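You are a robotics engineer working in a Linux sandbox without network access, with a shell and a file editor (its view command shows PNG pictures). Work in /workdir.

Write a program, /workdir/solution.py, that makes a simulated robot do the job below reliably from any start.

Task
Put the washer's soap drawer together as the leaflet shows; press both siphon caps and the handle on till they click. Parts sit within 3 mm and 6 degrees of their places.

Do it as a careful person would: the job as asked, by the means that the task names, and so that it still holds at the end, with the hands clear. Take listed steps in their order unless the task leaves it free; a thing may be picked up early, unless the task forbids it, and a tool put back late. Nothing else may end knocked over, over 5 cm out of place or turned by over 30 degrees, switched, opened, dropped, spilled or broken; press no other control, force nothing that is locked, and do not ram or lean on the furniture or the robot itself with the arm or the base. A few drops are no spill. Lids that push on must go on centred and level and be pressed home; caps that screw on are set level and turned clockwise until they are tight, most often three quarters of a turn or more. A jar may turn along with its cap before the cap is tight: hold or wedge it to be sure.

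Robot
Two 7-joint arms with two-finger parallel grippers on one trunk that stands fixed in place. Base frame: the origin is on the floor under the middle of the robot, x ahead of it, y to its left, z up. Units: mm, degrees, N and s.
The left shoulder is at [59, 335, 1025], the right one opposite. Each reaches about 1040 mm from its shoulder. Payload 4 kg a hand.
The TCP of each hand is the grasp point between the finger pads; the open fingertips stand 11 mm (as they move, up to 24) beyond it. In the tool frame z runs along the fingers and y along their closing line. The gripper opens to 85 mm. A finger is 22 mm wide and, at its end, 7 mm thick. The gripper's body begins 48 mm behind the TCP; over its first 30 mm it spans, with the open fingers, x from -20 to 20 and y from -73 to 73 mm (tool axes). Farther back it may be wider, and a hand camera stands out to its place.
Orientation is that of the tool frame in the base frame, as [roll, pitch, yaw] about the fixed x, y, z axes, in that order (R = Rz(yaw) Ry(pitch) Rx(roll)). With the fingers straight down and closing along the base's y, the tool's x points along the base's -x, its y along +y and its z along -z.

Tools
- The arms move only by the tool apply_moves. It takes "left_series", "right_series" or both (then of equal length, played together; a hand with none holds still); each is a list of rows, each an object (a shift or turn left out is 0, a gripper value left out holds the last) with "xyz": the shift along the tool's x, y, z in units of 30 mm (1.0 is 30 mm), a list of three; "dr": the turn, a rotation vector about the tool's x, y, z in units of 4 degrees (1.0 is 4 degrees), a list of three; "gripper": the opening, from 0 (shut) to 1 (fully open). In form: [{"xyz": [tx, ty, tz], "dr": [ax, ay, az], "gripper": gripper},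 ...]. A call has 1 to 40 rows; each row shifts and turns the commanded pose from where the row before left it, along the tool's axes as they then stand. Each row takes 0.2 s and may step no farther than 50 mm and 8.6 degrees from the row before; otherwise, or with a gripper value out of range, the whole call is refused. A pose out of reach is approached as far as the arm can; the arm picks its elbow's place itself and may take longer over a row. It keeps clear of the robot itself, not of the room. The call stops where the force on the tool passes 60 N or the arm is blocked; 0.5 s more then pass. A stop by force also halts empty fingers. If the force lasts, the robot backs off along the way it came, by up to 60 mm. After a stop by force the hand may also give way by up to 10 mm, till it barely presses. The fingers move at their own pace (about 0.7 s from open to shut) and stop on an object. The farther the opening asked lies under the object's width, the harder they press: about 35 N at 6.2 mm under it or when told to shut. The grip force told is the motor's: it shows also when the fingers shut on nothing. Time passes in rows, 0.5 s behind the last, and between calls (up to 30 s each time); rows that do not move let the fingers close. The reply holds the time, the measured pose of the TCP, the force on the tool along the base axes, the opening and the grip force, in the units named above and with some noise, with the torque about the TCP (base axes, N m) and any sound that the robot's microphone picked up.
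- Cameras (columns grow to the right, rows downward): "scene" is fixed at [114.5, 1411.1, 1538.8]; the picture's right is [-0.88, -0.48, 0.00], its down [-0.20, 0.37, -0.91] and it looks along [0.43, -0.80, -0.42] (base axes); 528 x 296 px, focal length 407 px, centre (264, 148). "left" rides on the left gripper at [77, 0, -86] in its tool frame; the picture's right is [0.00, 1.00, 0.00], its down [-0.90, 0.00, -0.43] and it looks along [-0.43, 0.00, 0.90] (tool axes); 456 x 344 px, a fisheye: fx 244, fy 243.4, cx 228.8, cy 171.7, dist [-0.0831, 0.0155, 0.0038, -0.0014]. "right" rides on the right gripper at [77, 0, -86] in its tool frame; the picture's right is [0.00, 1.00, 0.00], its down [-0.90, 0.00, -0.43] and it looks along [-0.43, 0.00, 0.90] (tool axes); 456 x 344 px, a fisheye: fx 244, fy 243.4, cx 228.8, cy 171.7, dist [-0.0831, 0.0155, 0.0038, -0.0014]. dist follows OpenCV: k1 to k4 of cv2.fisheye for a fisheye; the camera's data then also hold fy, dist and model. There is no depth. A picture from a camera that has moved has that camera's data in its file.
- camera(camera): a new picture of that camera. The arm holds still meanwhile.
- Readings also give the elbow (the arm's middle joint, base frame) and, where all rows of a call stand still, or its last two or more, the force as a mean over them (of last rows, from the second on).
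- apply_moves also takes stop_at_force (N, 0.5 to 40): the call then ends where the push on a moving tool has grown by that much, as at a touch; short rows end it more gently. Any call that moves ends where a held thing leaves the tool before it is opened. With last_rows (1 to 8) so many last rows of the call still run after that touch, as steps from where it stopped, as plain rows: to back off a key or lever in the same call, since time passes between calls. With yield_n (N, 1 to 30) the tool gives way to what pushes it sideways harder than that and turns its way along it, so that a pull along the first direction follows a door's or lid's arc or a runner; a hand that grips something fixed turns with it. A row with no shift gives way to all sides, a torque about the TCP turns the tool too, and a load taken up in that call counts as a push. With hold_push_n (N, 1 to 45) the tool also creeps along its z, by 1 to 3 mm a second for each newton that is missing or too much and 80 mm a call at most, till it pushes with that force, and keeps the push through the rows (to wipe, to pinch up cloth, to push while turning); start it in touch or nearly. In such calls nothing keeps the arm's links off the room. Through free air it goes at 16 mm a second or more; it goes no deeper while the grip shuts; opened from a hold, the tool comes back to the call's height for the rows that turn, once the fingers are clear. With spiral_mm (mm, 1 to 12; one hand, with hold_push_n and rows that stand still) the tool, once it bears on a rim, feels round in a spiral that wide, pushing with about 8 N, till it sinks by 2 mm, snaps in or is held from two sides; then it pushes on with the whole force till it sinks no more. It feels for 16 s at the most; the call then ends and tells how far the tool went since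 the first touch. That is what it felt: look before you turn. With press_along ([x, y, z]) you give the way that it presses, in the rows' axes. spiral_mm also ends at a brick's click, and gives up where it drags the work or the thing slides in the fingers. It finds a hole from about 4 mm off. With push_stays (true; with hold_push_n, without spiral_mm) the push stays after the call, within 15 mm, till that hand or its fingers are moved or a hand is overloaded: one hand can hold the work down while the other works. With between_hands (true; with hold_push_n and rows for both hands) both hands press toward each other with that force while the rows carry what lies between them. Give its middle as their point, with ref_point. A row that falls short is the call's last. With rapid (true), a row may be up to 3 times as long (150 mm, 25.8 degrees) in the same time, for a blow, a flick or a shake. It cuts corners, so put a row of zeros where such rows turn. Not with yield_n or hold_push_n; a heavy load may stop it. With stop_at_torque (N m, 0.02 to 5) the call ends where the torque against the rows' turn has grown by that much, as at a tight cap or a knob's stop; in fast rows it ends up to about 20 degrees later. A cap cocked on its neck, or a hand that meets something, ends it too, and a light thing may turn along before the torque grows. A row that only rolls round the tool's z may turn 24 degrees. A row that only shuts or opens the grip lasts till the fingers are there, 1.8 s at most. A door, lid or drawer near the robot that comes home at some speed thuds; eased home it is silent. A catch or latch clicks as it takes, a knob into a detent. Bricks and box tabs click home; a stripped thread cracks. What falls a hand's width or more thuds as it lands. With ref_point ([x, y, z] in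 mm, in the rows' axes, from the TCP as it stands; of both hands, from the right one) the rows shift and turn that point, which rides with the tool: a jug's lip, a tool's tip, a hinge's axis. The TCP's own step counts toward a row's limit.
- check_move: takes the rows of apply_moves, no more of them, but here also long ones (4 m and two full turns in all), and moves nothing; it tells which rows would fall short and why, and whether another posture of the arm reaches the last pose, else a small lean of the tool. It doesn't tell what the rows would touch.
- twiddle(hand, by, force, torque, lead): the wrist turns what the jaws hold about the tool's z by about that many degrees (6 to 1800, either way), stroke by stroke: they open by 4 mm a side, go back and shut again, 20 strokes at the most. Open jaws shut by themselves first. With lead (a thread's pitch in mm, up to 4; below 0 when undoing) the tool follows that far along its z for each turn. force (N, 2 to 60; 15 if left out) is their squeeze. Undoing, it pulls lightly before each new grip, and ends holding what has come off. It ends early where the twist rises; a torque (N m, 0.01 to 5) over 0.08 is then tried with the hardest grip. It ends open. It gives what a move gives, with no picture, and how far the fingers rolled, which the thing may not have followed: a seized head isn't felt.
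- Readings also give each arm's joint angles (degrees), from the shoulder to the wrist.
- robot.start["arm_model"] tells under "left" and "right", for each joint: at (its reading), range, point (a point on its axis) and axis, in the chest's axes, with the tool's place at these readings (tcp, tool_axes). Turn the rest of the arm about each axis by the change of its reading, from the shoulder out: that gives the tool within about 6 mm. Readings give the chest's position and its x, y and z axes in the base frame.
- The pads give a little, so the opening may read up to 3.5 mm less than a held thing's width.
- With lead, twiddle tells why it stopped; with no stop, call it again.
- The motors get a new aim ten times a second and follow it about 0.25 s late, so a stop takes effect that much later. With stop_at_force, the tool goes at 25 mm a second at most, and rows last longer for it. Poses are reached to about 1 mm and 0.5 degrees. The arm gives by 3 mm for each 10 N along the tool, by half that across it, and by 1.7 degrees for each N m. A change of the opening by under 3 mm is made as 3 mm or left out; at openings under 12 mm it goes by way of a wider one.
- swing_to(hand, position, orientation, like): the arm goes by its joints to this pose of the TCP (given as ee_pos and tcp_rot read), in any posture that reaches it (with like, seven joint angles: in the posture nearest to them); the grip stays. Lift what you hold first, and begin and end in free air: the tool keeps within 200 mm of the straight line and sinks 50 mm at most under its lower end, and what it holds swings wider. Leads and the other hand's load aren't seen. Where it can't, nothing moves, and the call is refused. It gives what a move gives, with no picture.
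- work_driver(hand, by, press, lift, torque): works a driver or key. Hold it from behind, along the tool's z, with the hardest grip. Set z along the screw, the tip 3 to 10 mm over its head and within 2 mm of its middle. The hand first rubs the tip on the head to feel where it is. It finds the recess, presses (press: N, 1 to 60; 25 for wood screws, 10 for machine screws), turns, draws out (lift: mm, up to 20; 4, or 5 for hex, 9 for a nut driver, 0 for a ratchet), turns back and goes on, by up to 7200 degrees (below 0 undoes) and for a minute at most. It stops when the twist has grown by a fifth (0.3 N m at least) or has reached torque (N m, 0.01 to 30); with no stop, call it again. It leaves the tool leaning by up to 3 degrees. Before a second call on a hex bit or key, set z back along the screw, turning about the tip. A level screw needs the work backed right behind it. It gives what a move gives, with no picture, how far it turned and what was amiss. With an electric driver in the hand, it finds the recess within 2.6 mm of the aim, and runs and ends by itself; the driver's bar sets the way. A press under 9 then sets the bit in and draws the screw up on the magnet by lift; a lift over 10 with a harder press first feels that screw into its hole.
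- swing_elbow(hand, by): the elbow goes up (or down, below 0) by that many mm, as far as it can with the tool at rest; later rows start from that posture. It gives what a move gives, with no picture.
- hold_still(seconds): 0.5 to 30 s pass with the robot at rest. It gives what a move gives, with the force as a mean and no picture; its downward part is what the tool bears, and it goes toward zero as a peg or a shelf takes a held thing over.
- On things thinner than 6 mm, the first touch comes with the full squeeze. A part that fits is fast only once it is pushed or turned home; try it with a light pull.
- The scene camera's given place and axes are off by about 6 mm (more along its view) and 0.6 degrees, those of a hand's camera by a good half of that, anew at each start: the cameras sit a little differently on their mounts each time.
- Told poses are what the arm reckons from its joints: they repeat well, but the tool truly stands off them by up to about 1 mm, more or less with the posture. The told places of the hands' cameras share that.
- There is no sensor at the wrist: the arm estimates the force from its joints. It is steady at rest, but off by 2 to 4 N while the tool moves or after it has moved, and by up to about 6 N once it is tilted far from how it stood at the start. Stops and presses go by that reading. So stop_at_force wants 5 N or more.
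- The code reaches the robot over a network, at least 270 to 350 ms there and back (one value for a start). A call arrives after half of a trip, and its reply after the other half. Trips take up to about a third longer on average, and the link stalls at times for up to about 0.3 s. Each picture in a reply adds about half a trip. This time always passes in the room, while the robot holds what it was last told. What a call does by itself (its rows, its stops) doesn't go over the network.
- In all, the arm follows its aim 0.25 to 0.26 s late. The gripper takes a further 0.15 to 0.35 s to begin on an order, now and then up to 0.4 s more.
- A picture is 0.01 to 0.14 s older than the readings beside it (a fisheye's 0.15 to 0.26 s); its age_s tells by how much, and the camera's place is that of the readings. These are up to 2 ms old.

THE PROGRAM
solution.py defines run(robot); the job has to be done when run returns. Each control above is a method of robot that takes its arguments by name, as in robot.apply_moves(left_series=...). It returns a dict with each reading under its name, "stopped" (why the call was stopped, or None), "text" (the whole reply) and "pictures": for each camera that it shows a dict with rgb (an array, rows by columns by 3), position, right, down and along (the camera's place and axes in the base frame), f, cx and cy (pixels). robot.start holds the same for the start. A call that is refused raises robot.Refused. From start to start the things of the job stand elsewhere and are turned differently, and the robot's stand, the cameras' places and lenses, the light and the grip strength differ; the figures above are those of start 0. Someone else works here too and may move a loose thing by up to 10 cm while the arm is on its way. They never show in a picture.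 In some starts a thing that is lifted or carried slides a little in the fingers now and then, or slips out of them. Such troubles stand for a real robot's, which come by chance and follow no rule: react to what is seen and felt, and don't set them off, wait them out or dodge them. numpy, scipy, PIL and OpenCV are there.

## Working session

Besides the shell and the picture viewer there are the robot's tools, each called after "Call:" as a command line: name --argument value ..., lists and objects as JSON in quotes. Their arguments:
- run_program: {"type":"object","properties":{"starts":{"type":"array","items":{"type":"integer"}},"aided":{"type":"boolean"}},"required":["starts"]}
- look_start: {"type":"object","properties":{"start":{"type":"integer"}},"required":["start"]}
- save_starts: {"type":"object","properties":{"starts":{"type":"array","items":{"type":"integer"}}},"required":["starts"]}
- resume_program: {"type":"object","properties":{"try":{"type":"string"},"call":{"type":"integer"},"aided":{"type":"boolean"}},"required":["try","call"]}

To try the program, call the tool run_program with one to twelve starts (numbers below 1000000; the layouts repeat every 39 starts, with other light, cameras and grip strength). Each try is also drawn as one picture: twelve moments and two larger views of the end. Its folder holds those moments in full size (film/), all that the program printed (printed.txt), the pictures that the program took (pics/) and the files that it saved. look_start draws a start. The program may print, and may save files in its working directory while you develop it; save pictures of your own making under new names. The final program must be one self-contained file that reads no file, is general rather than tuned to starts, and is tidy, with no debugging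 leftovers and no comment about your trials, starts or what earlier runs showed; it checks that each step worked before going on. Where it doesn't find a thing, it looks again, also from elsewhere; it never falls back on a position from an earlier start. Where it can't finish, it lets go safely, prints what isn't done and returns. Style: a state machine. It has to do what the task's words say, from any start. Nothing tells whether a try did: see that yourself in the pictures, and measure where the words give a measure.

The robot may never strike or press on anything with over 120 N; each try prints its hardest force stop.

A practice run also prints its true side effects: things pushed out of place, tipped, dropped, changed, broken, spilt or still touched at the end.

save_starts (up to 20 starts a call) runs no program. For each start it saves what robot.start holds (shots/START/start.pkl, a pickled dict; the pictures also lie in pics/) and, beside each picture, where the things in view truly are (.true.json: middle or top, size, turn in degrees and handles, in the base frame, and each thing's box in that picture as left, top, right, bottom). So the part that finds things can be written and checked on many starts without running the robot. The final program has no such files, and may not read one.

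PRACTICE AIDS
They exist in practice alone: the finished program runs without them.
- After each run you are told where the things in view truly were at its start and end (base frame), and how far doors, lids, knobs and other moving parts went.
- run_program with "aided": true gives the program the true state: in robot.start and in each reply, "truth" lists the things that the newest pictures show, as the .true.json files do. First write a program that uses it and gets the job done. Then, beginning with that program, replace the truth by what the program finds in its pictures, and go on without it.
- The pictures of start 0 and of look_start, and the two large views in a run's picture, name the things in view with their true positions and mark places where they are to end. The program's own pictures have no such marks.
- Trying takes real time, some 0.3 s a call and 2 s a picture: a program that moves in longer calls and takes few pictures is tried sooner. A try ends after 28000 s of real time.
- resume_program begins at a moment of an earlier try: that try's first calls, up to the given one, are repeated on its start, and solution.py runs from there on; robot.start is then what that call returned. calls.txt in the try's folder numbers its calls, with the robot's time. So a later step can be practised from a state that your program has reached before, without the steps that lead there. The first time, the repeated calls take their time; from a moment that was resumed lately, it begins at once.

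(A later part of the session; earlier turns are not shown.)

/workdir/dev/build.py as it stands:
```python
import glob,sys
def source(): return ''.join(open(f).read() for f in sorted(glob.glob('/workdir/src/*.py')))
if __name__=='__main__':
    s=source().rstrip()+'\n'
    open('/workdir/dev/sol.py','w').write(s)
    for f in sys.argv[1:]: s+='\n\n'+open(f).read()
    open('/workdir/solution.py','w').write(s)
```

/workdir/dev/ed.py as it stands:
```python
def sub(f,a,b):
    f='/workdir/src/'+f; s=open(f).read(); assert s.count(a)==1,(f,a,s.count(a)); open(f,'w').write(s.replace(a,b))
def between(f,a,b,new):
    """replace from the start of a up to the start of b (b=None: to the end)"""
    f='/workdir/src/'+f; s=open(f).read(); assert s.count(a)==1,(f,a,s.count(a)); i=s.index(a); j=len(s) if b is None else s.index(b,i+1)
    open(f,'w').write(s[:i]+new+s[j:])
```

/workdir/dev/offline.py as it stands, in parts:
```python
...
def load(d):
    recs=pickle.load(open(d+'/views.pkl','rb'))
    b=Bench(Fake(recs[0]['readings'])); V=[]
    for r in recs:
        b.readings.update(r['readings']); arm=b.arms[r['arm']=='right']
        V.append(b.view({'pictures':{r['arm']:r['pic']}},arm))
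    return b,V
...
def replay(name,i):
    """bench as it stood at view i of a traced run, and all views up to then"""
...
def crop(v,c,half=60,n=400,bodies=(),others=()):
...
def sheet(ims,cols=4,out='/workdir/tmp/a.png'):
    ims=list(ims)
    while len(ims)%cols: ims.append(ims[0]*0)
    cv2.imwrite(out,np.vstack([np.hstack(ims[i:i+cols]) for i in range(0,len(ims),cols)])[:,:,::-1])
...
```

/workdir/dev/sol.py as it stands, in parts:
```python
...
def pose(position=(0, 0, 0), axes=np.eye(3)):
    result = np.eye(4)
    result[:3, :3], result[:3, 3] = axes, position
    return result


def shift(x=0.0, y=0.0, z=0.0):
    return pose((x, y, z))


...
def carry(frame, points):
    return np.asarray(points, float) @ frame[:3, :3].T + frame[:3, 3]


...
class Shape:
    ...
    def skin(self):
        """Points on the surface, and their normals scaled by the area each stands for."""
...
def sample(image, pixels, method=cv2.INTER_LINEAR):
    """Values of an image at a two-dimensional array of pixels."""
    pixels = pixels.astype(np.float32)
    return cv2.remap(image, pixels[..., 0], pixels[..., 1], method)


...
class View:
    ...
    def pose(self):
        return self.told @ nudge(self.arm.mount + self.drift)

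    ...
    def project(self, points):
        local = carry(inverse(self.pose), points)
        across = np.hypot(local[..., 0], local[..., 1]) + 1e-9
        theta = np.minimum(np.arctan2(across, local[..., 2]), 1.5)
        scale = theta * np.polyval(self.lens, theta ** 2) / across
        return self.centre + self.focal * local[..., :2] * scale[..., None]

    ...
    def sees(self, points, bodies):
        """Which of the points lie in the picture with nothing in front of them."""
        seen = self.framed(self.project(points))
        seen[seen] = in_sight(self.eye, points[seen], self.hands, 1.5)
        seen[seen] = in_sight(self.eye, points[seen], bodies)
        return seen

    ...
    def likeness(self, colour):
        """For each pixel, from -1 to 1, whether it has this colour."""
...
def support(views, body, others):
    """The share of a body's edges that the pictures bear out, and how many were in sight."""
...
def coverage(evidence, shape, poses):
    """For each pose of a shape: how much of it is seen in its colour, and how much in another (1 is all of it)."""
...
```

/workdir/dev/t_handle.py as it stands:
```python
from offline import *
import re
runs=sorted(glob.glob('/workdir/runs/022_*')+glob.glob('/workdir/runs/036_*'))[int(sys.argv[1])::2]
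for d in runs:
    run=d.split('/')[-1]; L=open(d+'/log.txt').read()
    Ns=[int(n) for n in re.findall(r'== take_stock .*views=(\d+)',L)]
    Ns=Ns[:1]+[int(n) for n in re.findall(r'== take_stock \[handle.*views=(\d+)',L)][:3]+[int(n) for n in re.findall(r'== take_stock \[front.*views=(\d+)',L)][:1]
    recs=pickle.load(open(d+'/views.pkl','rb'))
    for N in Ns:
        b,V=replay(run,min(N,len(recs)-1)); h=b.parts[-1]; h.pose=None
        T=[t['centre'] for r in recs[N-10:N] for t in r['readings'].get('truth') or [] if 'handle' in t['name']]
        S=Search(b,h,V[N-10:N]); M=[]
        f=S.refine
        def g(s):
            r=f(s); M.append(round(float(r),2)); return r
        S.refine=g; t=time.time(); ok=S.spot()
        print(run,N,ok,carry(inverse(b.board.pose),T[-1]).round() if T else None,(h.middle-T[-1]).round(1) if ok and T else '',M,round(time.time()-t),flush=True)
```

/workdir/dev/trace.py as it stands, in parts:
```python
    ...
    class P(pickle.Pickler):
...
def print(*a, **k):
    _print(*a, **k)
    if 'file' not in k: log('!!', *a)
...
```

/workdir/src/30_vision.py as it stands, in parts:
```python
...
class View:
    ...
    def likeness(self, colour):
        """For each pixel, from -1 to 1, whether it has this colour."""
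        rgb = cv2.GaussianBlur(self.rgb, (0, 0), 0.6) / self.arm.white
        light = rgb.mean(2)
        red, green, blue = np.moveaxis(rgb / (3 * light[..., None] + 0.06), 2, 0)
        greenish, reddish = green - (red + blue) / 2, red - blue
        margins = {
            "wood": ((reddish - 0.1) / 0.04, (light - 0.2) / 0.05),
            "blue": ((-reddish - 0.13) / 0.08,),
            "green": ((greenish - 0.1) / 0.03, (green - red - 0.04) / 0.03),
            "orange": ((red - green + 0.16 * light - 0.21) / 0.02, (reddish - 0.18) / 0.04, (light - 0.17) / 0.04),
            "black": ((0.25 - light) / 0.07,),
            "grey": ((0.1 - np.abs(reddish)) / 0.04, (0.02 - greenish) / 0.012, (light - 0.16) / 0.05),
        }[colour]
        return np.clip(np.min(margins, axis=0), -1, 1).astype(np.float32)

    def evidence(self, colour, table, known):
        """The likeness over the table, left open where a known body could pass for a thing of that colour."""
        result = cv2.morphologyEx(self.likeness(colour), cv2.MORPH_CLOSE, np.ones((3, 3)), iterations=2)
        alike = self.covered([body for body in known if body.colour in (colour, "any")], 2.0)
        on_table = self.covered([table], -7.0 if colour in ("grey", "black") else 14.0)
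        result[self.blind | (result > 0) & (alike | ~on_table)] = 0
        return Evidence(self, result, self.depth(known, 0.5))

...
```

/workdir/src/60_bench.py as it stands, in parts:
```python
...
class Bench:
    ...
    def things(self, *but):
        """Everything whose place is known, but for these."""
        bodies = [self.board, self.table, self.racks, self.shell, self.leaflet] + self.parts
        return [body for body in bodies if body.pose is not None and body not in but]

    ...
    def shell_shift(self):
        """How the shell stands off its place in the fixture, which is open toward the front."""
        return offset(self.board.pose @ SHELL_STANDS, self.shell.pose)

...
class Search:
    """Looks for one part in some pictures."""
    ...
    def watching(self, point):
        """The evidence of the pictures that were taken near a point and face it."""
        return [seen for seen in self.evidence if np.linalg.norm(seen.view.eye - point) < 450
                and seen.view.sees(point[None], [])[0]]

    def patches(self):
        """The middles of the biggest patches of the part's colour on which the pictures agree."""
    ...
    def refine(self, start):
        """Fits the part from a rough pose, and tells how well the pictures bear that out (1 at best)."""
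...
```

```bash
cd /workdir/dev; ./lg 042_start41 "== find .siphon cap. t=527" 230 | grep -v "bore\|^== \(find\|reach\|aim\|fit\|check\)" | head -64; sed -n '/== set_down .siphon cap. t=4[01]/,/== find/p' ../runs/042_start41/log.txt | cut -c1-200
```

```text
  spot siphon cap True [-55.2, -168.9, 11] [0, 1, -0.01] [0.86] [0.5, 0.1, 0] [40, 41]
  plan right shift w 22.0 tilts [44, 45] slack [5, 17] room [8, 8] to [-100, -200, -0]
  reach [0.82] [0, -0.3, -0.4, -0.4, -0.2, 0] [0.8, 0.4, 0.2]
   call r 7 s10 F [1, 0, 1] open 32.3 0.0  stopped in row 5 (right hand): FORCE
   short right [14, 0.3] goal [567, -228, 777] [0.39, 0.58, -0.71] model [394, 97, 32, 18] q [-13, 47, -2, 117, -95, 39, -23] elbow [357, -403, 1314]
!! take: the fingers met something on the way to the siphon cap
  spot siphon cap True [-55.6, -169.1, 11] [0, 1, -0.01] [0.91] [0.2, -0.1, 0] [43, 44]
  plan right shift w 0 tilts [0, 0] slack [27, 24] room [5.6, 8] to [-57, -197, 11]
== shove [siphon cap] t=578 cpu=154 views=45 call=225
   call r 15 s12 F [1, 1, 0] open 0.0 16.9  
  spot siphon cap False [-66.7, -213, 11.2]  [0.06] [-8.9, 4, 0.2] [45, 46]
== look_round [siphon cap] t=620 cpu=156 views=47 call=244
  spot siphon cap True [-57.6, -216.9, 11] [-0.15, 0.99, 0] [0.19, 0.83, 0.83, 0.83, 0.84, 0.83, 0.73] [0.1, 0.1, 0] [45, 46, 47, 48]
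  plan right shift w 22.0 tilts [32, 60] slack [4, 10] room [8, 8] to [-100, -250, -0]
  reach [0.83] [-0, -0.1, 0.2, -0.1, -0, -0] [0.1, -0.2, 0.1]
   call r 7 s15 F [1, -1, -2] open 22.1 22.5  
  spot siphon cap True [-100.1, -251.6, 18.9] [-0.01, -0, -1] [0.81] [-0.4, -0.6, -0.1] [51, 52]
  plan right final w 22.0 tilts [1, 0] slack [21, 39] room [8, 6.8] to [20, -33, 7]
  reach [0.81] [-0.1, -0.2, -0, -0.2, 0.2, -0] [-0.4, -0.4, -0.1]
   call r 7 s15 F [1, -0, -0] open 21.6 21.9  
  gauge siphon cap 0.77 moved [1, -0.7, 0.4, -1.6, -0.3, -0] to place [-0.3, 0.1, 38.7, -1.2, -0.3, 0.2] shell [-0, -0, -0, -0, 0, 0] [-0.3, 0.1, 1] [54, 55]
   call r 3  F [0, -0, -0] open 21.6 22.7 [-0.4, 0.1, 31.9, 0.2, -0.1, 0.3] 
   call r 3  F [1, -1, 1] open 21.6 22.7 [0.4, 0.5, 30.6, 0.2, -0.1, -0.2] 
   call r 12 s12 F [2, -3, 2] open 21.6 22.0 [-0.2, 0.1, 16.5, -0, -0.2, -0.2] 
   call r 8 s14 F [-2, 0, 5] open 21.6 23.1 [0.1, 0.9, 2.1, 0.1, -0.1, -0.2] 
== press [siphon cap] t=755 cpu=176 views=56 call=296
   call r 3  F [-2, 0, 8] open 21.6 22.8 [0.3, 1, 2, 0.2, -0.3, -0.2] 
   call r 3  F [-4, -0, 13] open 21.6 23.2 [0.4, 0.9, 1.8, 0.2, -0.3, -0.2] 
   call r 3  F [-3, -1, 16] open 21.6 23.2 [1.2, 0.8, 1.6, 0.2, -0.5, -0.2] 
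   call r 3  F [-3, -2, 17] open 22.1 22.9 [0.7, 0.7, 0, 0.1, -0.6, -0.2] heard: snap
  gauge siphon cap 0.67 moved [-0.6, -1.4, -0.3, -2.2, 0.4, 0] to place [-0.6, -1.4, -0.3, -2.2, 0.5, -0] shell [0, 0, 0, -0, -0, 0] [-0.2, -0.3, 0] [56, 57]
  spot long divider True [-99.6, -19.6, 36] [0, -0.01, -1] [0.76] [0.2, 0.4, 1] [58]
  plan right final w 4 tilts [10, 10] slack [25, 31] room [8, 8] to [55, -18, 4]
  reach [0.81] [0.1, -0.2, -0.6, -0.7, -0, -0.1] [-0.1, 0.4, 0.4]
   call r 7 s11 F [-1, -1, -1] open 4.0 19.4  
  gauge long divider 0.71 moved [0.7, -0.4, -0.9, -0.1, -0.8, -0.2] to place [3.6, -0.6, 68.6, -0.1, -3, -0.1] shell [0, 0, 0, 0.1, -0, -0] [0.7, 1, -0.7] [60, 61]
   call r 3  F [-1, 0, -2] open 4.0 19.4 [2.9, -0.1, 63.9, 0, -2.2, 0.4] 
   call r 20 s12 F [-1, -1, -0] open 4.0 19.3 [-0.1, 0.2, 44.2, -0.1, -0.2, 0.4] 
   call r 17 s14 F [0, -0, 0] open 4.0 19.5 [0.3, -0.2, -0.1, -0.1, -0.2, 0.3] 
  gauge long divider 0.78 moved [-0.4, -0.2, 0.2, -0, -0, 0.1] to place [-0.4, -0.2, 0.2, 0, 0, 0.1] shell [0.1, 0.1, -0, 0, -0, 0] [0.3, -0.2, 0.5] [62, 63]
  spot short divider True [85.4, -209.8, 35.3] [0, -0.01, -1] [0.93] [0.1, 0.2, 1.4] [64]
  plan right final w 4 tilts [0, 0] slack [28, 30] room [8, 8] to [21, 2, 4]
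  reach [0.94] [-0.2, -0.2, -0.4, -0.5, 0.1, -0.3] [0, 0.4, 1]
   call r 7 s11 F [0, 0, 1] open 4.0 19.6  
  gauge short divider 0.83 moved [0.1, -0.5, -0.6, -0.6, -0.2, 0.4] to place [2.3, -0.5, 68.7, -0.4, -8.4, 0.4] shell [-0, -0.1, -0, -0, 0, 0] [0.1, 0.2, 0.5] [66, 67]
   call r 3  F [0, -3, 2] open 4.0 18.9 [2.1, -0.2, 63.4, 0, -8.2, 0.3] 
   call r 23 s12 F [1, 1, 2] open 4.0 18.9 [-0.6, 0.1, 44.5, -0.1, -0.2, 0.2] 
   call r 17 s14 F [-0, 0, 5] open 4.0 19.4 [0.1, 0.1, 0.7, -0.2, -0.1, 0.2] 
  gauge short divider 0.72 moved [0, 1.5, -0.5, 1, -0.3, -0.6] to place [-0, 1.6, -0.5, 1.1, -0.3, -0.6] shell [0, -0.1, 0, -0, -0, 0] [-0.1, 1.3, -0.4] [68, 69]
  spot short divider True [-14.4, -289.3, 34.7] [-0, -0.01, -1] [0.98] [0.4, 0.7, 0.8] [70]
  plan right final w 4 tilts [1, 0] slack [34, 43] room [8, 8] to [20, -68, 4]
  reach [0.97] [-0.2, -0.5, -0.1, -0.4, -0, -0.2] [0.2, 0.3, 0.7]
   call r 7 s11 F [0, 1, -1] open 4.0 19.5  
  gauge short divider 0.86 moved [-0, -0.7, -0.2, -0.8, -0.2, 0.5] to place [0.7, -0.2, 69.3, -0.6, -8.2, 0.7] shell [0.2, -0.1, -0.1, -0, 0, -0] [0, 0.6, 1.2] [72, 73]
   call r 3  F [1, 0, 2] open 4.0 19.6 [1.5, -1.1, 63.2, -0.2, -8, 0.2] 
   call r 3  F [0, -2, 2] open 4.0 18.9 [2.2, 0.7, 63.6, -0.2, -8, 0.2] 
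   call r 23 s12 F [1, -1, 0] open 4.0 19.2 [-0.3, 1.3, 44.7, 0.2, -0.1, -0] 
   call r 17 s14 F [-2, -0, 4] open 4.0 19.3 [-0, 1.2, 1, 0.1, 0.1, -0] 
  gauge short divider 0.77 moved [-0.5, -0.3, 0.6, -0.9, 0.1, -0.3] to place [-0.4, -0.3, 0.6, -0.8, 0.1, -0.3] shell [-0, -0, -0, -0, 0, -0] [0.2, 0.3, 0.7] [74, 75]
== search [short divider] t=972 cpu=198 views=76 call=396
  spot front panel True [50.5, 300.9, 41] [0, 0, -1] [0.85] [0.3, 0.9, 1] [76, 77, 78, 79]
  spot softener cover True [-95, 225.6, 13] [0.01, -0.03, -1] [0.85] [-0.2, -0.4, 0] [76, 77, 78, 79]
  spot gel flap True [85.9, -289.8, 34.1] [-0.01, 0, -1] [0.86] [0.7, 0.2, 0.2] [76, 77, 78, 79]
  spot handle True [102.1, 354.6, 5] [-0.05, -0.96, -0.28] [0.51, 0.65, 0.67, 0.66, 0.65, 0.68, 0.56, 0.56] [0.8, 0.6, 2] [76, 77, 78, 79]
== set_down [siphon cap] t=407 cpu=127 views=30 call=153
   call l 3  F [2.0, 2.0, -3.0] open 22.1 22.3  
   call l 3  F [0.0, 0.0, -3.0] open 22.1 22.8  
   call l 9 {'stop_at_force': 7} F [-0.0, 1.0, -2.0] open 22.1 22.7  
== choose_part [siphon cap] t=428 cpu=127 views=30 call=162
== find [siphon cap] t=428 cpu=127 views=30 call=162
```

```bash
cd /workdir/dev; export OMP_NUM_THREADS=1 OPENBLAS_NUM_THREADS=1; grep -h "spot sieve" ../runs/042_start41/log.txt | head -4 | cut -c1-200; grep -h -m1 "spot sieve" ../runs/042_start*/log.txt ../runs/039*/log.txt | cut -c1-150; cat > t1.py <<'E'
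from offline import *
b,V=replay('042_start41',12)
s=b.parts[5]; s.pose=b.board.pose@s.rack
print([a.white for a in b.arms])
S=Search(b,s,V[2:12]); ev=S.watching(s.middle)
ims=[crop(e.view,s.middle,60,300,[s],b.things(s)) for e in ev]
for e in ev:
    v=copy.copy(e.view); v.rgb=np.repeat((e.likeness[...,None]+1)*127,3,2).astype(np.float32); ims.append(crop(v,s.middle,60,300))
sheet(ims,len(ev))
print(support([e.view for e in ev],s,b.things(s)),coverage(ev,s.shape,s.pose[None]), S.refine(s.pose))
E
python3 t1.py
```

```text
  spot sieve False None  [0.34, 0.34]  [2, 3, 4, 5]
  spot sieve False None  [0.06]  [76, 77, 78, 79]
  spot sieve False None  [0.0]  [86, 87, 88, 89]
  spot sieve False None  [0.0, 0.29, 0.06, 0.05, 0.21, 0.04]  [96, 97, 98, 99]
  spot sieve False None  [0.34, 0.34]  [2, 3, 4, 5]
  spot sieve True [-14.8, -210.6, 34.4] [-0.0, 0.0, -1.0] [0.91] [0.2, -1.0, 0.0] [2, 3, 4, 5]
  spot sieve True [-14.8, -210.2, 35.0] [-0.0, 0.01, -1.0] [0.7] [0.2, -0.3, 0.8] [2, 3, 4, 5]
  spot sieve True [-14.8, -210.3, 34.9] [-0.0, -0.0, -1.0] [0.77] [0.2, -0.6, 0.5] [2, 3, 4, 5]
  spot sieve True [-14.9, -210.2, 34.5] [-0.0, 0.01, -1.0] [0.88] [0.1, -0.0, 0.5] [2, 3, 4, 5]
  spot sieve True [-15.0, -209.7, 34.8] [-0.0, 0.01, -1.0] [0.94] [-0.1, 0.3, 0.9] [2, 3, 4, 5]
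  spot sieve True [-14.9, -211.0, 33.9] [-0.0, 0.0, -1.0] [0.89] [0.4, -1.4, -0.4] [2, 3, 4, 5]
  spot sieve True [-15.0, -210.6, 34.0] [-0.0, 0.01, -1.0] [0.78] [0.0, -0.1, 0.0] [2, 3, 4, 5]
  spot sieve True [-14.8, -210.4, 34.7] [-0.0, 0.0, -1.0] [0.9] [0.7, -0.1, 0.8] [2, 3, 4, 5]
  spot sieve True [-14.8, -210.1, 34.5] [-0.0, 0.0, -1.0] [0.91] [-0.3, -0.1, 0.2] [2, 3, 4, 5]
  spot sieve True [-14.7, -210.5, 33.8] [-0.0, 0.0, -1.0] [0.82] [0.2, -0.5, 0.3] [2, 3, 4, 5]
  spot sieve True [-14.7, -210.0, 35.1] [-0.0, 0.0, -1.0] [0.92] [-0.3, -0.3, 0.4] [2, 3, 4, 5]
  spot sieve True [-14.8, -210.9, 33.9] [0.0, 0.01, -1.0] [0.85] [-0.5, -1.4, -1.0] [2, 3, 4, 5]
  spot sieve True [-14.7, -210.8, 34.6] [-0.0, 0.0, -1.0] [0.92] [-0.3, -1.2, 0.3] [2, 3, 4, 5]
  spot sieve True [-15.0, -210.1, 34.7] [0.0, 0.0, -1.0] [0.87] [-0.2, -0.2, 0.6] [2, 3, 4, 5]
  spot sieve True [-14.7, -210.1, 34.0] [-0.0, 0.01, -1.0] [0.88] [0.3, -0.4, 0.4] [2, 3, 4, 5]
  spot sieve True [-14.9, -210.7, 34.0] [0.0, 0.01, -1.0] [0.89] [-0.6, -0.4, -0.1] [2, 3, 4, 5]
  spot sieve True [-14.7, -210.2, 34.3] [-0.0, 0.01, -1.0] [0.9] [0.2, -0.6, 0.1] [2, 3, 4, 5]
  spot sieve True [-14.8, -210.2, 34.3] [-0.0, 0.0, -1.0] [0.91] [-0.3, 0.2, -0.4] [2, 3, 4, 5]
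  spot sieve True [-14.6, -209.9, 34.7] [0.0, -0.0, -1.0] [0.6, 0.6, 0.65, 0.55, 0.04] [-0.1, -0.0, 0.4] [2, 3, 4, 5]
  spot sieve True [-14.7, -210.1, 34.6] [-0.0, -0.0, -1.0] [0.89] [0.2, -0.5, 0.3] [2, 3, 4, 5]
  spot sieve True [-14.7, -210.7, 33.9] [-0.0, 0.01, -1.0] [0.8] [0.1, -0.4, -0.4] [2, 3, 4, 5]
  spot sieve True [-15.1, -210.9, 34.0] [-0.0, 0.0, -1.0] [0.76] [-0.8, -1.5, -0.7] [2, 3, 4, 5]
  spot sieve True [-14.8, -209.9, 34.9] [-0.0, 0.0, -1.0] [0.91] [-0.6, 0.1, 0.4] [2, 3, 4, 5]
[array([205.49251, 207.79826, 204.01198], dtype=float32), array([232.91043, 233.0704 , 228.47227], dtype=float32)]
(np.float64(0.6322213181448332), 1229) (array([0.29990288]), array([0.18040754])) 0.3398765549658096
```

View /workdir/tmp/a.png

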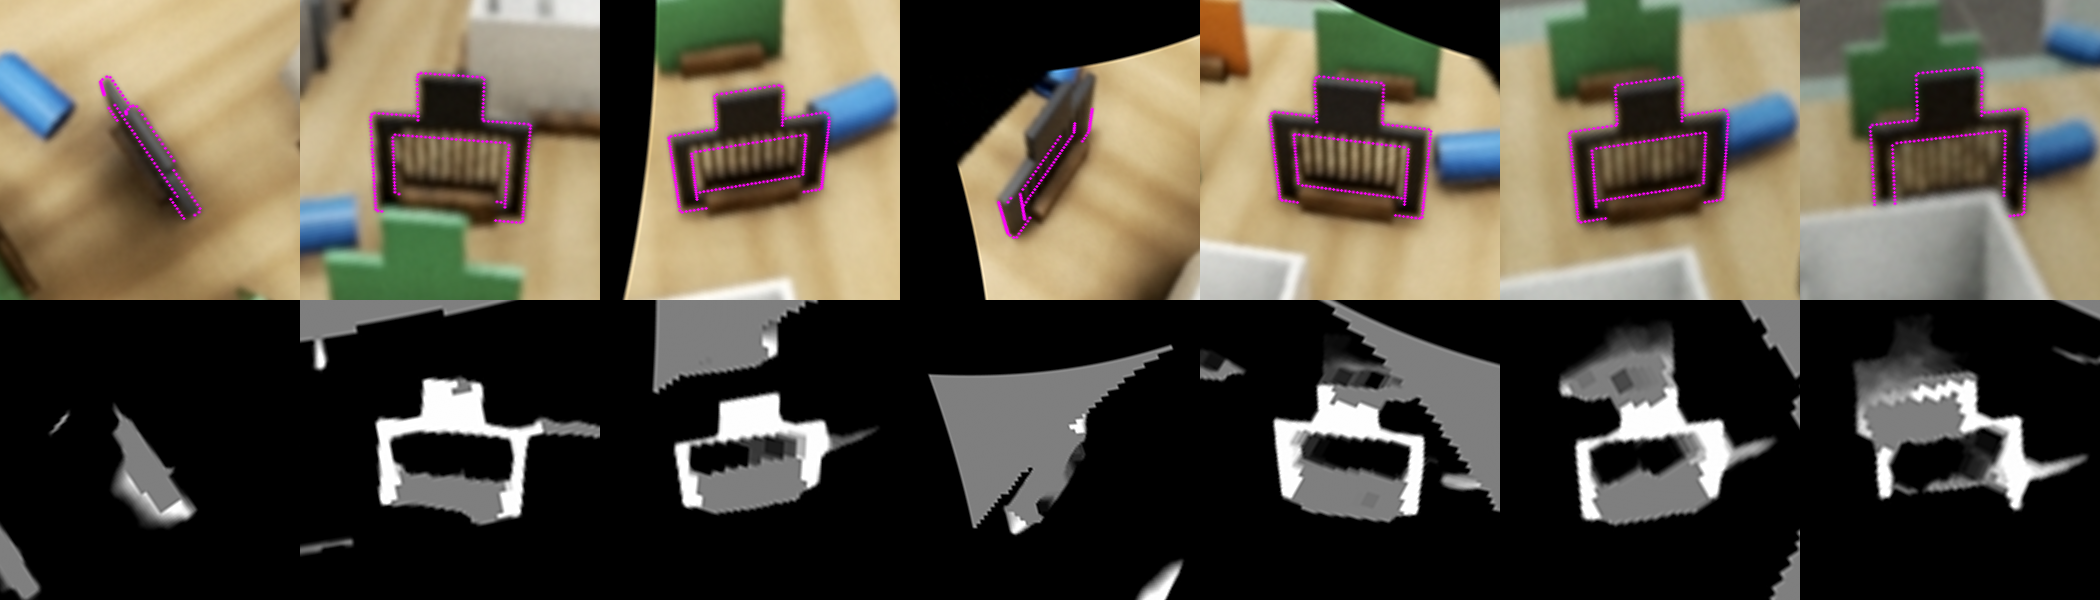

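```bash
cd /workdir; cat src/20_shapes.py
```

```text
# ------------------------------------------------------------------ shapes

def spread(low, high, spacing):
    count = max(1, int(round((high - low) / spacing)))
    return low + (np.arange(count) + 0.5) * (high - low) / count, (high - low) / count


def circle(radius, spacing):
    turns, _ = spread(0, 2 * np.pi, min(spacing / radius, 0.5))
    return np.column_stack([np.cos(turns), np.sin(turns), 0 * turns])


class Shape:
    """Boxes (x0, x1, y0, y1, z0, z1), whose edges may be rounded, rods along z (x, y, z0, z1, radius)
    and the mouths of holes (middle, outward normal, radius)."""

    def __init__(self, boxes=(), rods=(), holes=(), spacing=3.0, rounding=0.0):
        self.boxes = np.sort(np.array(boxes, float).reshape(-1, 3, 2), axis=2)
        self.rods, self.holes, self.spacing, self.rounding = list(rods), list(holes), spacing, rounding
        spans = list(self.boxes) + [[(x - r, x + r), (y - r, y + r), (a, b)] for x, y, a, b, r in rods]
        self.low, self.high = np.min(spans, axis=(0, 2)), np.max(spans, axis=(0, 2))
        self.middle, self.size = (self.low + self.high) / 2, np.linalg.norm(self.high - self.low)
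        self.round = not len(self.boxes)

    def distance(self, points):
        """Signed distance of points from the surface."""
        best = np.full(len(points), np.inf)
        overs = [np.maximum(box[:, 0] - points, points - box[:, 1]) for box in self.boxes]
        overs += [np.column_stack([np.hypot(points[:, 0] - x, points[:, 1] - y) - r,
                                   np.maximum(a - points[:, 2], points[:, 2] - b)])
                  for x, y, a, b, r in self.rods]
        for over in overs:
            best = np.minimum(best, np.linalg.norm(np.maximum(over, 0), axis=1) + np.minimum(over.max(1), 0))
        return best

    def entry(self, eye, rays, grown=0.0):
        """How far each ray from the eye runs before it enters the shape."""
        def slabs(low, high, reciprocal):
            first, second = (low - grown - eye) * reciprocal, (high + grown - eye) * reciprocal
            return np.minimum(first, second), np.maximum(first, second)

        result = np.full(len(rays), np.inf)
        reciprocal = 1 / np.where(np.abs(rays) < 1e-9, 1e-9, rays)
        near, far = slabs(self.low, self.high, reciprocal)
        close = np.flatnonzero((near.max(1) < far.min(1)) & (far.min(1) > 0))
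        rays, reciprocal, best = rays[close], reciprocal[close], result[close]
        spans = []
        for box in self.boxes:
            near, far = slabs(box[:, 0] + 0.45 * self.rounding, box[:, 1] - 0.45 * self.rounding, reciprocal)
            spans.append((near.max(1), far.min(1)))
        for x, y, a, b, r in self.rods:
            near, far = slabs(np.full(3, a), np.full(3, b), reciprocal)
            start, square = eye[:2] - (x, y), (rays[:, :2] ** 2).sum(1) + 1e-12
            mid = -(rays[:, :2] @ start) / square
            half = np.sqrt(np.maximum(mid ** 2 - (start @ start - (r + grown) ** 2) / square, 0))
            spans.append((np.maximum(near[:, 2], mid - half), np.minimum(far[:, 2], mid + half)))
        for near, far in spans:
            best = np.where((near < far) & (near > 0), np.minimum(best, near), best)
        result[close] = best
        return result

    @cached_property
    def skin(self):
        """Points on the surface, and their normals scaled by the area each stands for."""
        points, normals = [], []
        for box, axis, side in itertools.product(self.boxes, range(3), (0, 1)):
            lines = [([box[k, side]], 1.0) if k == axis else spread(*box[k], self.spacing) for k in range(3)]
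            points.append(np.array(list(itertools.product(*[line for line, _ in lines]))))
            area = np.prod([step for _, step in lines])
            normals.append(np.tile(np.eye(3)[axis] * (2 * side - 1) * area, (len(points[-1]), 1)))
        for x, y, a, b, r in self.rods:
            heights, step = spread(a, b, self.spacing)
            ring = circle(r, self.spacing)
            points += [ring * r + (x, y, z) for z in heights]
            normals += [ring * 2 * np.pi * r / len(ring) * step] * len(heights)
            radii, step = spread(0, r, self.spacing)
            for radius, (z, sign) in itertools.product(radii, ((a, -1), (b, 1))):
                ring = circle(radius, self.spacing)
                points.append(ring * radius + (x, y, z))
                normals.append(np.tile(Z * sign * 2 * np.pi * radius / len(ring) * step, (len(ring), 1)))
        points, normals = np.vstack(points), np.vstack(normals)
        keep = self.distance(points + 0.1 * unit(normals)) > 0.05
        return points[keep], normals[keep]

    @cached_property
    def creases(self):
        """Points on the outer edges, with the normals of the faces that meet there and the edge's radius."""
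        found = []
        for box, axis, i, j in itertools.product(self.boxes, range(3), (0, 1), (0, 1)):
            a, b = (axis + 1) % 3, (axis + 2) % 3
            line, _ = spread(*box[axis] + (self.rounding, -self.rounding), self.spacing * 0.7)
            points = np.zeros((len(line), 3))
            points[:, axis], points[:, a], points[:, b] = line, box[a, i], box[b, j]
            found.append(np.broadcast_arrays(points, np.eye(3)[a] * (2 * i - 1), np.eye(3)[b] * (2 * j - 1), self.rounding))
        for x, y, a, b, r in self.rods:
            ring = circle(r, self.spacing * 0.5)
            found += [np.broadcast_arrays(ring * r + (x, y, z), ring, Z * sign, 0) for z, sign in ((a, -1), (b, 1))]
        points, first, second, radii = (np.vstack(column) for column in zip(*found))
        keep = np.all([self.distance(points + 0.2 * side) > 0.05
                       for side in (first + second, first - second, second - first)], axis=0)
        found = [(points[keep], first[keep], second[keep], radii[keep])]
        for middle, normal, r in self.holes:
            ring = circle(r, self.spacing * 0.5) @ frame_of(middle, normal, (1, 2, 3))[:3, :3].T
            found.append(np.broadcast_arrays(ring * r + middle, -ring, np.asarray(normal, float), 0))
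        return [np.vstack(column) for column in zip(*found)]

    @cached_property
    def hull(self):
        """Points that stand for the shape when it is kept clear of other things."""
        return np.vstack([self.skin[0], self.creases[0]])

    def edges(self, eye):
        """Edge points that face the eye, their directions, and which lie on the outline."""
        points, first, second, radii = self.creases
        facing = [((eye - points) * normal).sum(1) > 0 for normal in (first, second)]
        keep, outline, ways = facing[0] | facing[1], facing[0] ^ facing[1], np.cross(first, second)
        grazed = unit(np.cross(ways, eye - points)) * np.where(facing[0], 1, -1)[:, None]
        points = points + radii * (np.where(outline[:, None], grazed, unit(first + second)) - first - second)
        found = [(points[keep], ways[keep], outline[keep])]
        for x, y, a, b, r in self.rods:
            toward = np.r_[eye[:2] - (x, y), 0]
            share = min(r / (np.linalg.norm(toward) + 1e-9), 1.0)
            heights, _ = spread(a, b, self.spacing * 0.5)
            for sign in (-1, 1):
                normal = unit(toward) * share + np.cross(Z, unit(toward)) * sign * np.sqrt(1 - share ** 2)
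                line = normal * r + (x, y, 0) + heights[:, None] * Z
                line = line[self.distance(line + 0.2 * normal) > 0.05]
                found.append((line, np.tile(Z, (len(line), 1)), np.ones(len(line), bool)))
        return [np.concatenate(column) for column in zip(*found)]


class Lines:
    """Straight edges (x0, x1, y0, y1, z0, z1) that hide nothing."""

    def __init__(self, spans):
        ends = np.array(spans, float).reshape(-1, 1, 3, 2)
        self.points = (ends[..., 0] + (ends[..., 1] - ends[..., 0]) * np.linspace(0.15, 0.85, 12)[:, None]).reshape(-1, 3)
        self.ways = unit(ends[:, 0, :, 1] - ends[:, 0, :, 0]).repeat(12, axis=0)

    def entry(self, eye, rays, grown=0.0):
        return np.full(len(rays), np.inf)

    def edges(self, eye):
        return self.points, self.ways, np.ones(len(self.points), bool)


class Body:
    """A shape at a place in the base frame."""

    def __init__(self, shape, place, colour=None):
        self.shape, self.pose, self.colour = shape, place, colour

    @property
    def middle(self):
        return carry(self.pose, self.shape.middle)

    def entry(self, eye, rays, grown=0.0):
        return self.shape.entry(carry(inverse(self.pose), eye), rays @ self.pose[:3, :3], grown)


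def clearance(points, bodies, enough=12.0):
    """The least distance from the points to the bodies, told up to 'enough'."""
    least = enough
    for body in bodies:
        local = carry(inverse(body.pose), points)
        local = local[((local > body.shape.low - least) & (local < body.shape.high + least)).all(1)]
        if len(local):
            least = min(least, body.shape.distance(local).min())
    return least


def mirrored(boxes, axis):
    boxes = np.array(boxes, float).reshape(-1, 3, 2)
    twins = boxes.copy()
    twins[:, axis] *= -1
    return [box.ravel() for box in np.vstack([boxes, twins])]


def cheeks(x, y, length, inner, outer, height, along=0):
    """Two blocks with a gap between them that runs along x (0) or y (1)."""
    spans = [[(-length / 2, length / 2), (side * inner, side * outer)] for side in (-1, 1)]
    return [(*np.add(span[along], x), *np.add(span[1 - along], y), *height) for span in spans]


# ------------------------------------------------------------------ the drawings of the kit
# The board's frame lies in the middle of its top, with the leaflet toward +x and the drawer's
# front toward +y.  The frames of the parts lie in the middle of their feet.

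NEAR_SLOTS, FAR_SLOTS, ROW = (20, -50), (40, -85), 34
POSTS = ((-ROW, 50), (-ROW, -15))
FLOOR, RIM, POST_TOP = 4.0, 56.0, 30.0
CAP_LENGTH, CAP_RADIUS = 38.0, 11.0
HOLE_HEIGHT, PEG_LENGTH = 45.0, 7.0
PLATE_RACKS = ((-15, -290), (85, -210), (-15, -210), (85, -290))

BOARD = Shape([(-140, 140, -340, 340, -10, 0)], spacing=6)
TABLE = Shape([(-155, 360, -385, 385, -40, -10)], spacing=20)
SURROUNDS = Shape(mirrored([(-155, 900, 530, 900, -40, 170)], 1), spacing=100)
RACKS = Shape(
    [box for x, y in PLATE_RACKS for box in cheeks(x, y, 40, 2.5, 8.5, (0, 12))]
    + [box for y in (-35, 65) for box in cheeks(-100, y, 30, 2.5, 8.5, (0, 12), along=1)]
    + [box for x in (-15, 115) for box in cheeks(x, 304, 24, 4.5, 10.5, (0, 14))]
    + [box for y in (-90, 50) for box in cheeks(55, y, 40, 70.5, 76.5, (0, 12), along=1)]
    + cheeks(60, 210, 94, 4, 12, (0, 10)) + [(*span, 206, 214, 0, 10) for span in ((13, 21), (29, 91), (99, 107))]
    + [(25, 85, -146.5, -140.5, 0, 12)])
SHEET = Shape([(0, 4, -210, 210, 0, 305)], spacing=8)
LEAFLET = Shape([(-3, 6, -213, 213, -3, 308)] + [(x, x + 56, -213, 213, 0.58 * x, 0.58 * x + 40) for x in (0, 56, 112)], spacing=8)
LEAFLET_STANDS = shift(163, 0, -10) @ turn(Y, 30)
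SHELL = Shape(
    mirrored([(66, 70, -120, 120, 0, RIM)], 0) + mirrored([(-70, 70, 116, 120, 0, RIM)], 1)
    + [(-70, 70, -120, 120, 0, FLOOR), (-35, 35, 120, 124.5, 0, 54), (-45, 45, 124.5, 128, 0, 54),
       (-51, 51, 120, 128, 0, 4)]
    + [box for y in NEAR_SLOTS for box in cheeks(-63, y, 6, 2.5, 5.5, (FLOOR, 48))]
    + [box for y in FAR_SLOTS for box in cheeks(63, y, 6, 2.5, 5.5, (FLOOR, 48))]
    + [box for y in (-113, 113) for box in cheeks(0, y, 6, 2.5, 5.5, (FLOOR, 48), along=1)],
    rods=[(x, y, FLOOR, POST_TOP, 4.2) for x, y in POSTS])
SHELL_STANDS = shift(55, -20)
CAP = Shape(rods=[(0, 0, 0, CAP_LENGTH - 2, CAP_RADIUS), (0, 0, CAP_LENGTH - 2, CAP_LENGTH, CAP_RADIUS - 1.8)])
LONG_DIVIDER = Shape(
    [(-115.5, 115.5, -2, 2, 0, 52), (-33, 3, -2, 2, 52, 70)]
    + [box for x in NEAR_SLOTS for box in cheeks(x, 5, 6, 2.5, 5.5, (2, 45), along=1)]
    + [box for x in FAR_SLOTS for box in cheeks(x, -5, 6, 2.5, 5.5, (2, 45), along=1)])
TAB = (-12.5, 12.5, -2, 2, 48, 68)
PLATE = Shape([(-31.3, 31.3, -2, 2, 0, 48), TAB], spacing=2.5)
SIEVE = Shape([(-31.3, 31.3, -2, 2, 0, 7), TAB, (-31.3, 31.3, -2, 2, 41, 48)] + mirrored([(23.5, 31.3, -2, 2, 7, 41)], 0),
              spacing=2.5)
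COVER = Shape([(-47, 47, -35, 35, 6, 9), (-29.5, -3, -5.5, 5.5, 9, 26)] + mirrored([(42.5, 45.5, -30.5, 30.5, 0, 6)], 0)
              + mirrored([(-45.5, 45.5, 27.5, 30.5, 0, 6)], 1), holes=[((22, 0, 9), Z, 16), ((22, 0, 6), -Z, 16)])
PANEL = Shape(
    [(-80, 80, -4, 4, 0, 80)] + mirrored([(45.5, 51, -12, -4, 4, 52), (38, 51, -12, -8.5, 4, 52)], 0),
    holes=[((x, 4, HOLE_HEIGHT), Y, 3.5) for x in (-35, 35)])
HANDLE = Shape([(-50, 50, -8, 8, 21, 35)], spacing=2.5, rounding=2.7,
               rods=[rod for x in (-35, 35) for rod in ((x, 0, PEG_LENGTH, 21, 7), (x, 0, 0, PEG_LENGTH, 2.8))])


# ------------------------------------------------------------------ the hand, in its tool frame

FULL_OPENING = 85.0
EYE = pose((77, 0, -86), np.column_stack([Y, heading(180, -25.5), heading(180, 64.5)]))
JAWS = Shape([(-11, 11, -30, 30, 0, 20)], spacing=7)
OPEN_PADS = Lines(mirrored([(-11.1, 8.4, 42.7, 42.7, 10.2, 10.2), (-11.1, -11.1, 42.7, 42.7, -25, 10.2),
                            (8.4, 8.4, 42.8, 51.3, 10.2, 10.2), (8.4, 8.4, 45.9, 45.9, -25, 10.2)], 1))


def fingertip(opening):
    """How far the fingertips stand beyond the TCP."""
    return np.sqrt(57.0 ** 2 - (opening / 2 - 6.5) ** 2) - 33.0


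@lru_cache(maxsize=None)
def hand_shape(opening):
    half, tip = opening / 2, fingertip(opening)
    knuckle, crank = np.array([half + 25, tip - 50]), np.array([56 + opening / 7, -64 - opening * 0.28])
    boxes = [(-11, 11, half, half + 7.5, tip - 37.5, tip), (-8, 8, half, half + 13, tip - 38, tip - 5),
             (-14, 14, half + 2, half + 17, tip - 50, tip - 37), (-14, 14, half + 2, half + 26, tip - 55, tip - 42)]
    for share in np.linspace(0, 1, 6):
        y, z = knuckle + (crank - knuckle) * share
        boxes.append((-14, 14, y - 7, y + 7, z - 7, z + 7))
        y, z = (half + 10) * (1 - share) + 13 * share, (tip - 55) * (1 - share) - 80 * share
        boxes.append((-19, 19, y - 7, y + 7, z - 7, z + 7))
    return Shape(mirrored(boxes, 1) + [(-20, 20, -28, 28, -70, -48), (-20, 20, -44, 44, -100, -62),
                                       (-59, -30, -16, 16, -122, -79), (62, 99, -17, 17, -115, -79),
                                       (35, 65, -17, 17, -126, -100), (35, 84, -47, 47, -168, -141)],
                 rods=[(0, 0, -320, -98, 42)], spacing=6)
```

```bash
cd /workdir/dev; export OMP_NUM_THREADS=1 OPENBLAS_NUM_THREADS=1; cat > t1.py <<'E'
from offline import *
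b,V=replay('042_start41',86)
print(b.shell_shift.round(1), b.board.pose[:3,3])
s=b.parts[5]; s.pose=b.board.pose@shift(5,-2)@s.rack
S=Search(b,s,V[76:86]); ev=S.watching(s.middle)
ims=[crop(e.view,s.middle,60,260,[s],b.things(s)) for e in ev]
for e in ev:
    v=copy.copy(e.view); v.rgb=np.repeat((e.likeness[...,None]+1)*127,3,2).astype(np.float32); ims.append(crop(v,s.middle,60,260))
sheet(ims,len(ev))
print(support([e.view for e in ev],s,b.things(s)),coverage(ev,s.shape,s.pose[None]), S.refine(s.pose))
print(list(S.patches()))
for e in ev:
    v=e.view; P=carry(s.pose,s.shape.skin[0]); N=s.shape.skin[1]@s.pose[:3,:3].T
    m=(((v.eye-P)*N).sum(1)>0)&v.sees(P,b.things())
    c=sample(v.rgb/v.arm.white,v.project(P[m])[None])[0]
    print(v.arm.name,m.sum(),np.percentile(c.mean(1),[10,50,75,90]).round(2), np.percentile((c[:,0]-c[:,2])/(c.sum(1)+.06),[10,50,90]).round(2))
E
python3 t1.py
```

```text
[-0.3  3.2  0.5 -0.1 -0.  -0.2] [627.7601032  -50.00297534 750.03214837]
(np.float64(0.5599654874892148), 1159) (array([0.26615124]), array([0.22152558])) 0.09202514931018738
[array([ 624.75282484, -274.99868216,  785.05911213]), array([ 628.75158946, -323.00276448,  752.0649011 ]), array([ 648.75809457, -111.00194932,  764.03962966]), array([664.75992209, -46.99992901, 785.03207858])]
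right 337 [0.36 0.41 0.47 0.51] [0.   0.04 0.11]
right 387 [0.09 0.27 0.38 0.47] [0.06 0.17 0.26]
right 255 [0.11 0.18 0.24 0.33] [0.13 0.17 0.22]
right 407 [0.12 0.22 0.36 0.56] [0.06 0.12 0.2 ]
left 385 [0.13 0.25 0.34 0.41] [0.07 0.14 0.22]
left 376 [0.11 0.25 0.4  0.57] [0.05 0.14 0.21]
left 409 [0.12 0.2  0.31 0.52] [0.06 0.14 0.2 ]
```

View /workdir/tmp/a.png

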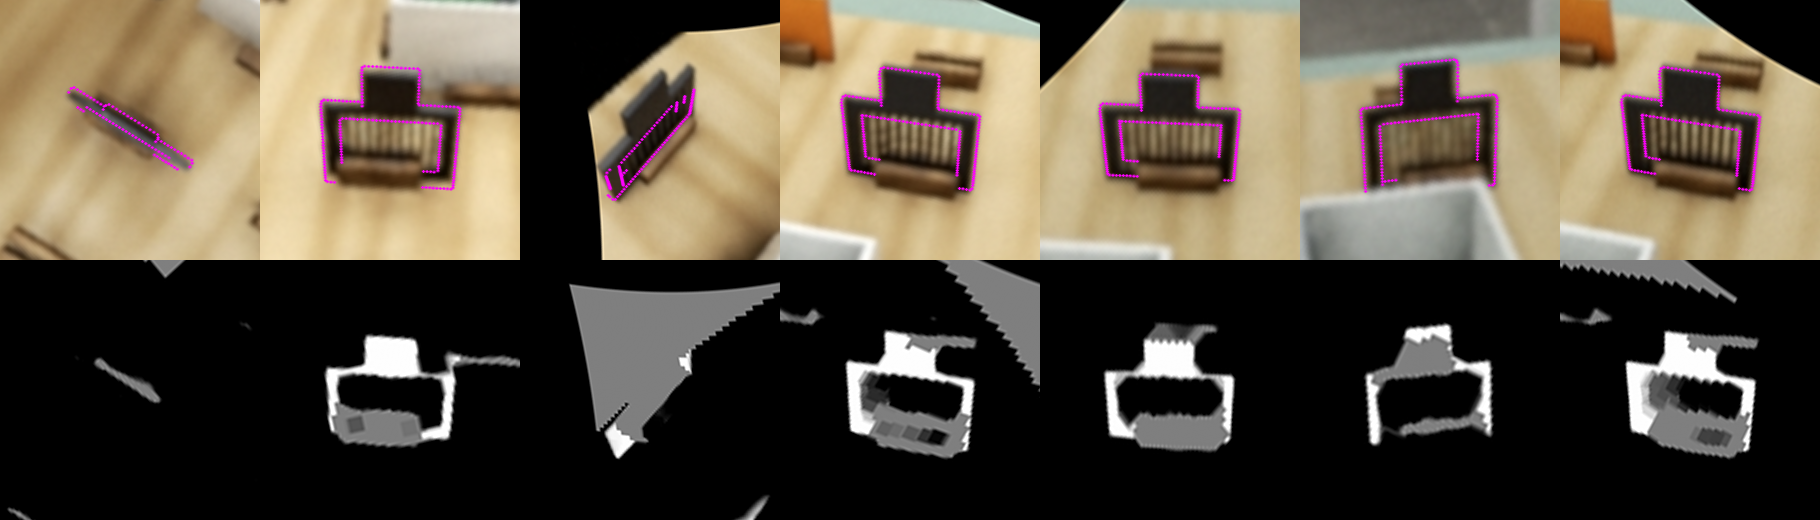

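```bash
cd /workdir/dev; export OMP_NUM_THREADS=1 OPENBLAS_NUM_THREADS=1; cat > t_merit.py <<'E'
"""merit of every part at its found pose in the first tour"""
from offline import *
import re
runs=sorted(glob.glob('/workdir/runs/03[69]_*')+glob.glob('/workdir/runs/042_*'))[int(sys.argv[1])::2]
for d in runs:
    name=os.path.basename(d); b,V=replay(name,12); out=[]
    for p in b.parts:
        if p.pose is None and p.rack is not None: p.pose=b.board.pose@p.rack
    for p in b.parts:
        if p.pose is None: out.append(0); continue
        out.append(Search(b,p,V[2:12]).refine(p.pose))
    print(name,' '.join(f'{x:.2f}' for x in out),flush=True)
E
(python3 t_merit.py 0 > ../tmp/m0 & python3 t_merit.py 1 > ../tmp/m1; wait); cat ../tmp/m0 ../tmp/m1 | sort > ../tmp/merit_old; python3 - <<'E'
import numpy as np
M=np.array([l.split()[1:] for l in open('/workdir/tmp/merit_old')],float); print(np.percentile(M,[0,5,25,50],axis=0).round(2))
E
cat > e.py <<'E'
from ed import *
sub('30_vision.py','''            "black": ((0.25 - light) / 0.07,),
''','''            "black": ((np.clip(light, 0.25, 0.45) - light) / 0.07, (0.1 - greenish) / 0.03, (reddish + 0.2) / 0.04),
''')
sub('30_vision.py','''        """The likeness over the table, left open where a known body could pass for a thing of that colour."""
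        result = cv2.morphologyEx(self.likeness(colour), cv2.MORPH_CLOSE, np.ones((3, 3)), iterations=2)
''','''        """The likeness over the table, left open at blurred borders and where a known body could pass for that colour."""
        result = cv2.morphologyEx(self.likeness(colour), cv2.MORPH_CLOSE, np.ones((3, 3)), iterations=2)
        result = np.maximum(result, np.minimum(cv2.dilate(result, np.ones((3, 3))), 0))
''')
E
python3 e.py; (python3 t_merit.py 0 > ../tmp/m0 & python3 t_merit.py 1 > ../tmp/m1; wait); cat ../tmp/m0 ../tmp/m1 | sort > ../tmp/merit_new; python3 - <<'E'
import numpy as np
M=np.array([l.split()[1:] for l in open('/workdir/tmp/merit_new')],float); print(np.percentile(M,[0,5,25,50],axis=0).round(2))
for l,m in zip(open('/workdir/tmp/merit_new'),M):
    if m.min()<0.62: print(l.strip())
E
```

```text
[[0.81 0.71 0.62 0.79 0.87 0.33 0.75 0.74 0.72 0.  ]
 [0.85 0.77 0.79 0.8  0.87 0.64 0.83 0.81 0.86 0.  ]
 [0.88 0.85 0.82 0.86 0.89 0.79 0.85 0.83 0.88 0.74]
 [0.92 0.88 0.83 0.88 0.9  0.88 0.9  0.85 0.9  0.81]]
[[0.81 0.71 0.62 0.79 0.87 0.63 0.75 0.74 0.72 0.  ]
 [0.85 0.77 0.79 0.8  0.87 0.73 0.83 0.81 0.86 0.  ]
 [0.88 0.85 0.82 0.86 0.89 0.82 0.85 0.83 0.88 0.74]
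 [0.92 0.88 0.83 0.88 0.9  0.89 0.9  0.85 0.9  0.81]]
036_start10 0.89 0.89 0.80 0.81 0.90 0.83 0.87 0.86 0.91 0.00
036_start5 0.93 0.84 0.85 0.89 0.87 0.63 0.85 0.83 0.90 0.00
036_start6 0.81 0.84 0.82 0.81 0.87 0.81 0.83 0.86 0.72 0.00
```

```bash
cd /workdir/dev; export OMP_NUM_THREADS=1 OPENBLAS_NUM_THREADS=1; (python3 t_handle.py 0 > ../tmp/h0 2>&1 &) ; cat > t_sh.py <<'E'
import pickle,glob,sys,numpy as np
for run in sys.argv[1:]:
    recs=pickle.load(open(glob.glob(f'/workdir/runs/*{run}')[0]+'/views.pkl','rb')); last={}
    for i,r in enumerate(recs):
        for t in r['readings'].get('truth') or []:
            if 'shell' in t['name'] or 'board' in t['name']:
                c=np.array(t['centre'])
                if t['name'] in last and np.abs(c-last[t['name']]).max()>1.5: print(run,t['name'],'view',i,'t',r['readings']['time_s'],c-last[t['name']]); last[t['name']]=c
                last.setdefault(t['name'],c)
E
python3 t_sh.py 042_start45 042_start49 042_start51 042_start41
```

```text
042_start45 soap drawer shell view 93 t 1164.7 [0. 4. 0.]
042_start49 soap drawer shell view 117 t 1573.6 [0. 3. 0.]
042_start51 soap drawer shell view 99 t 1280.0 [0. 3. 0.]
042_start41 soap drawer shell view 56 t 769.7 [-1.  2.  0.]
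```

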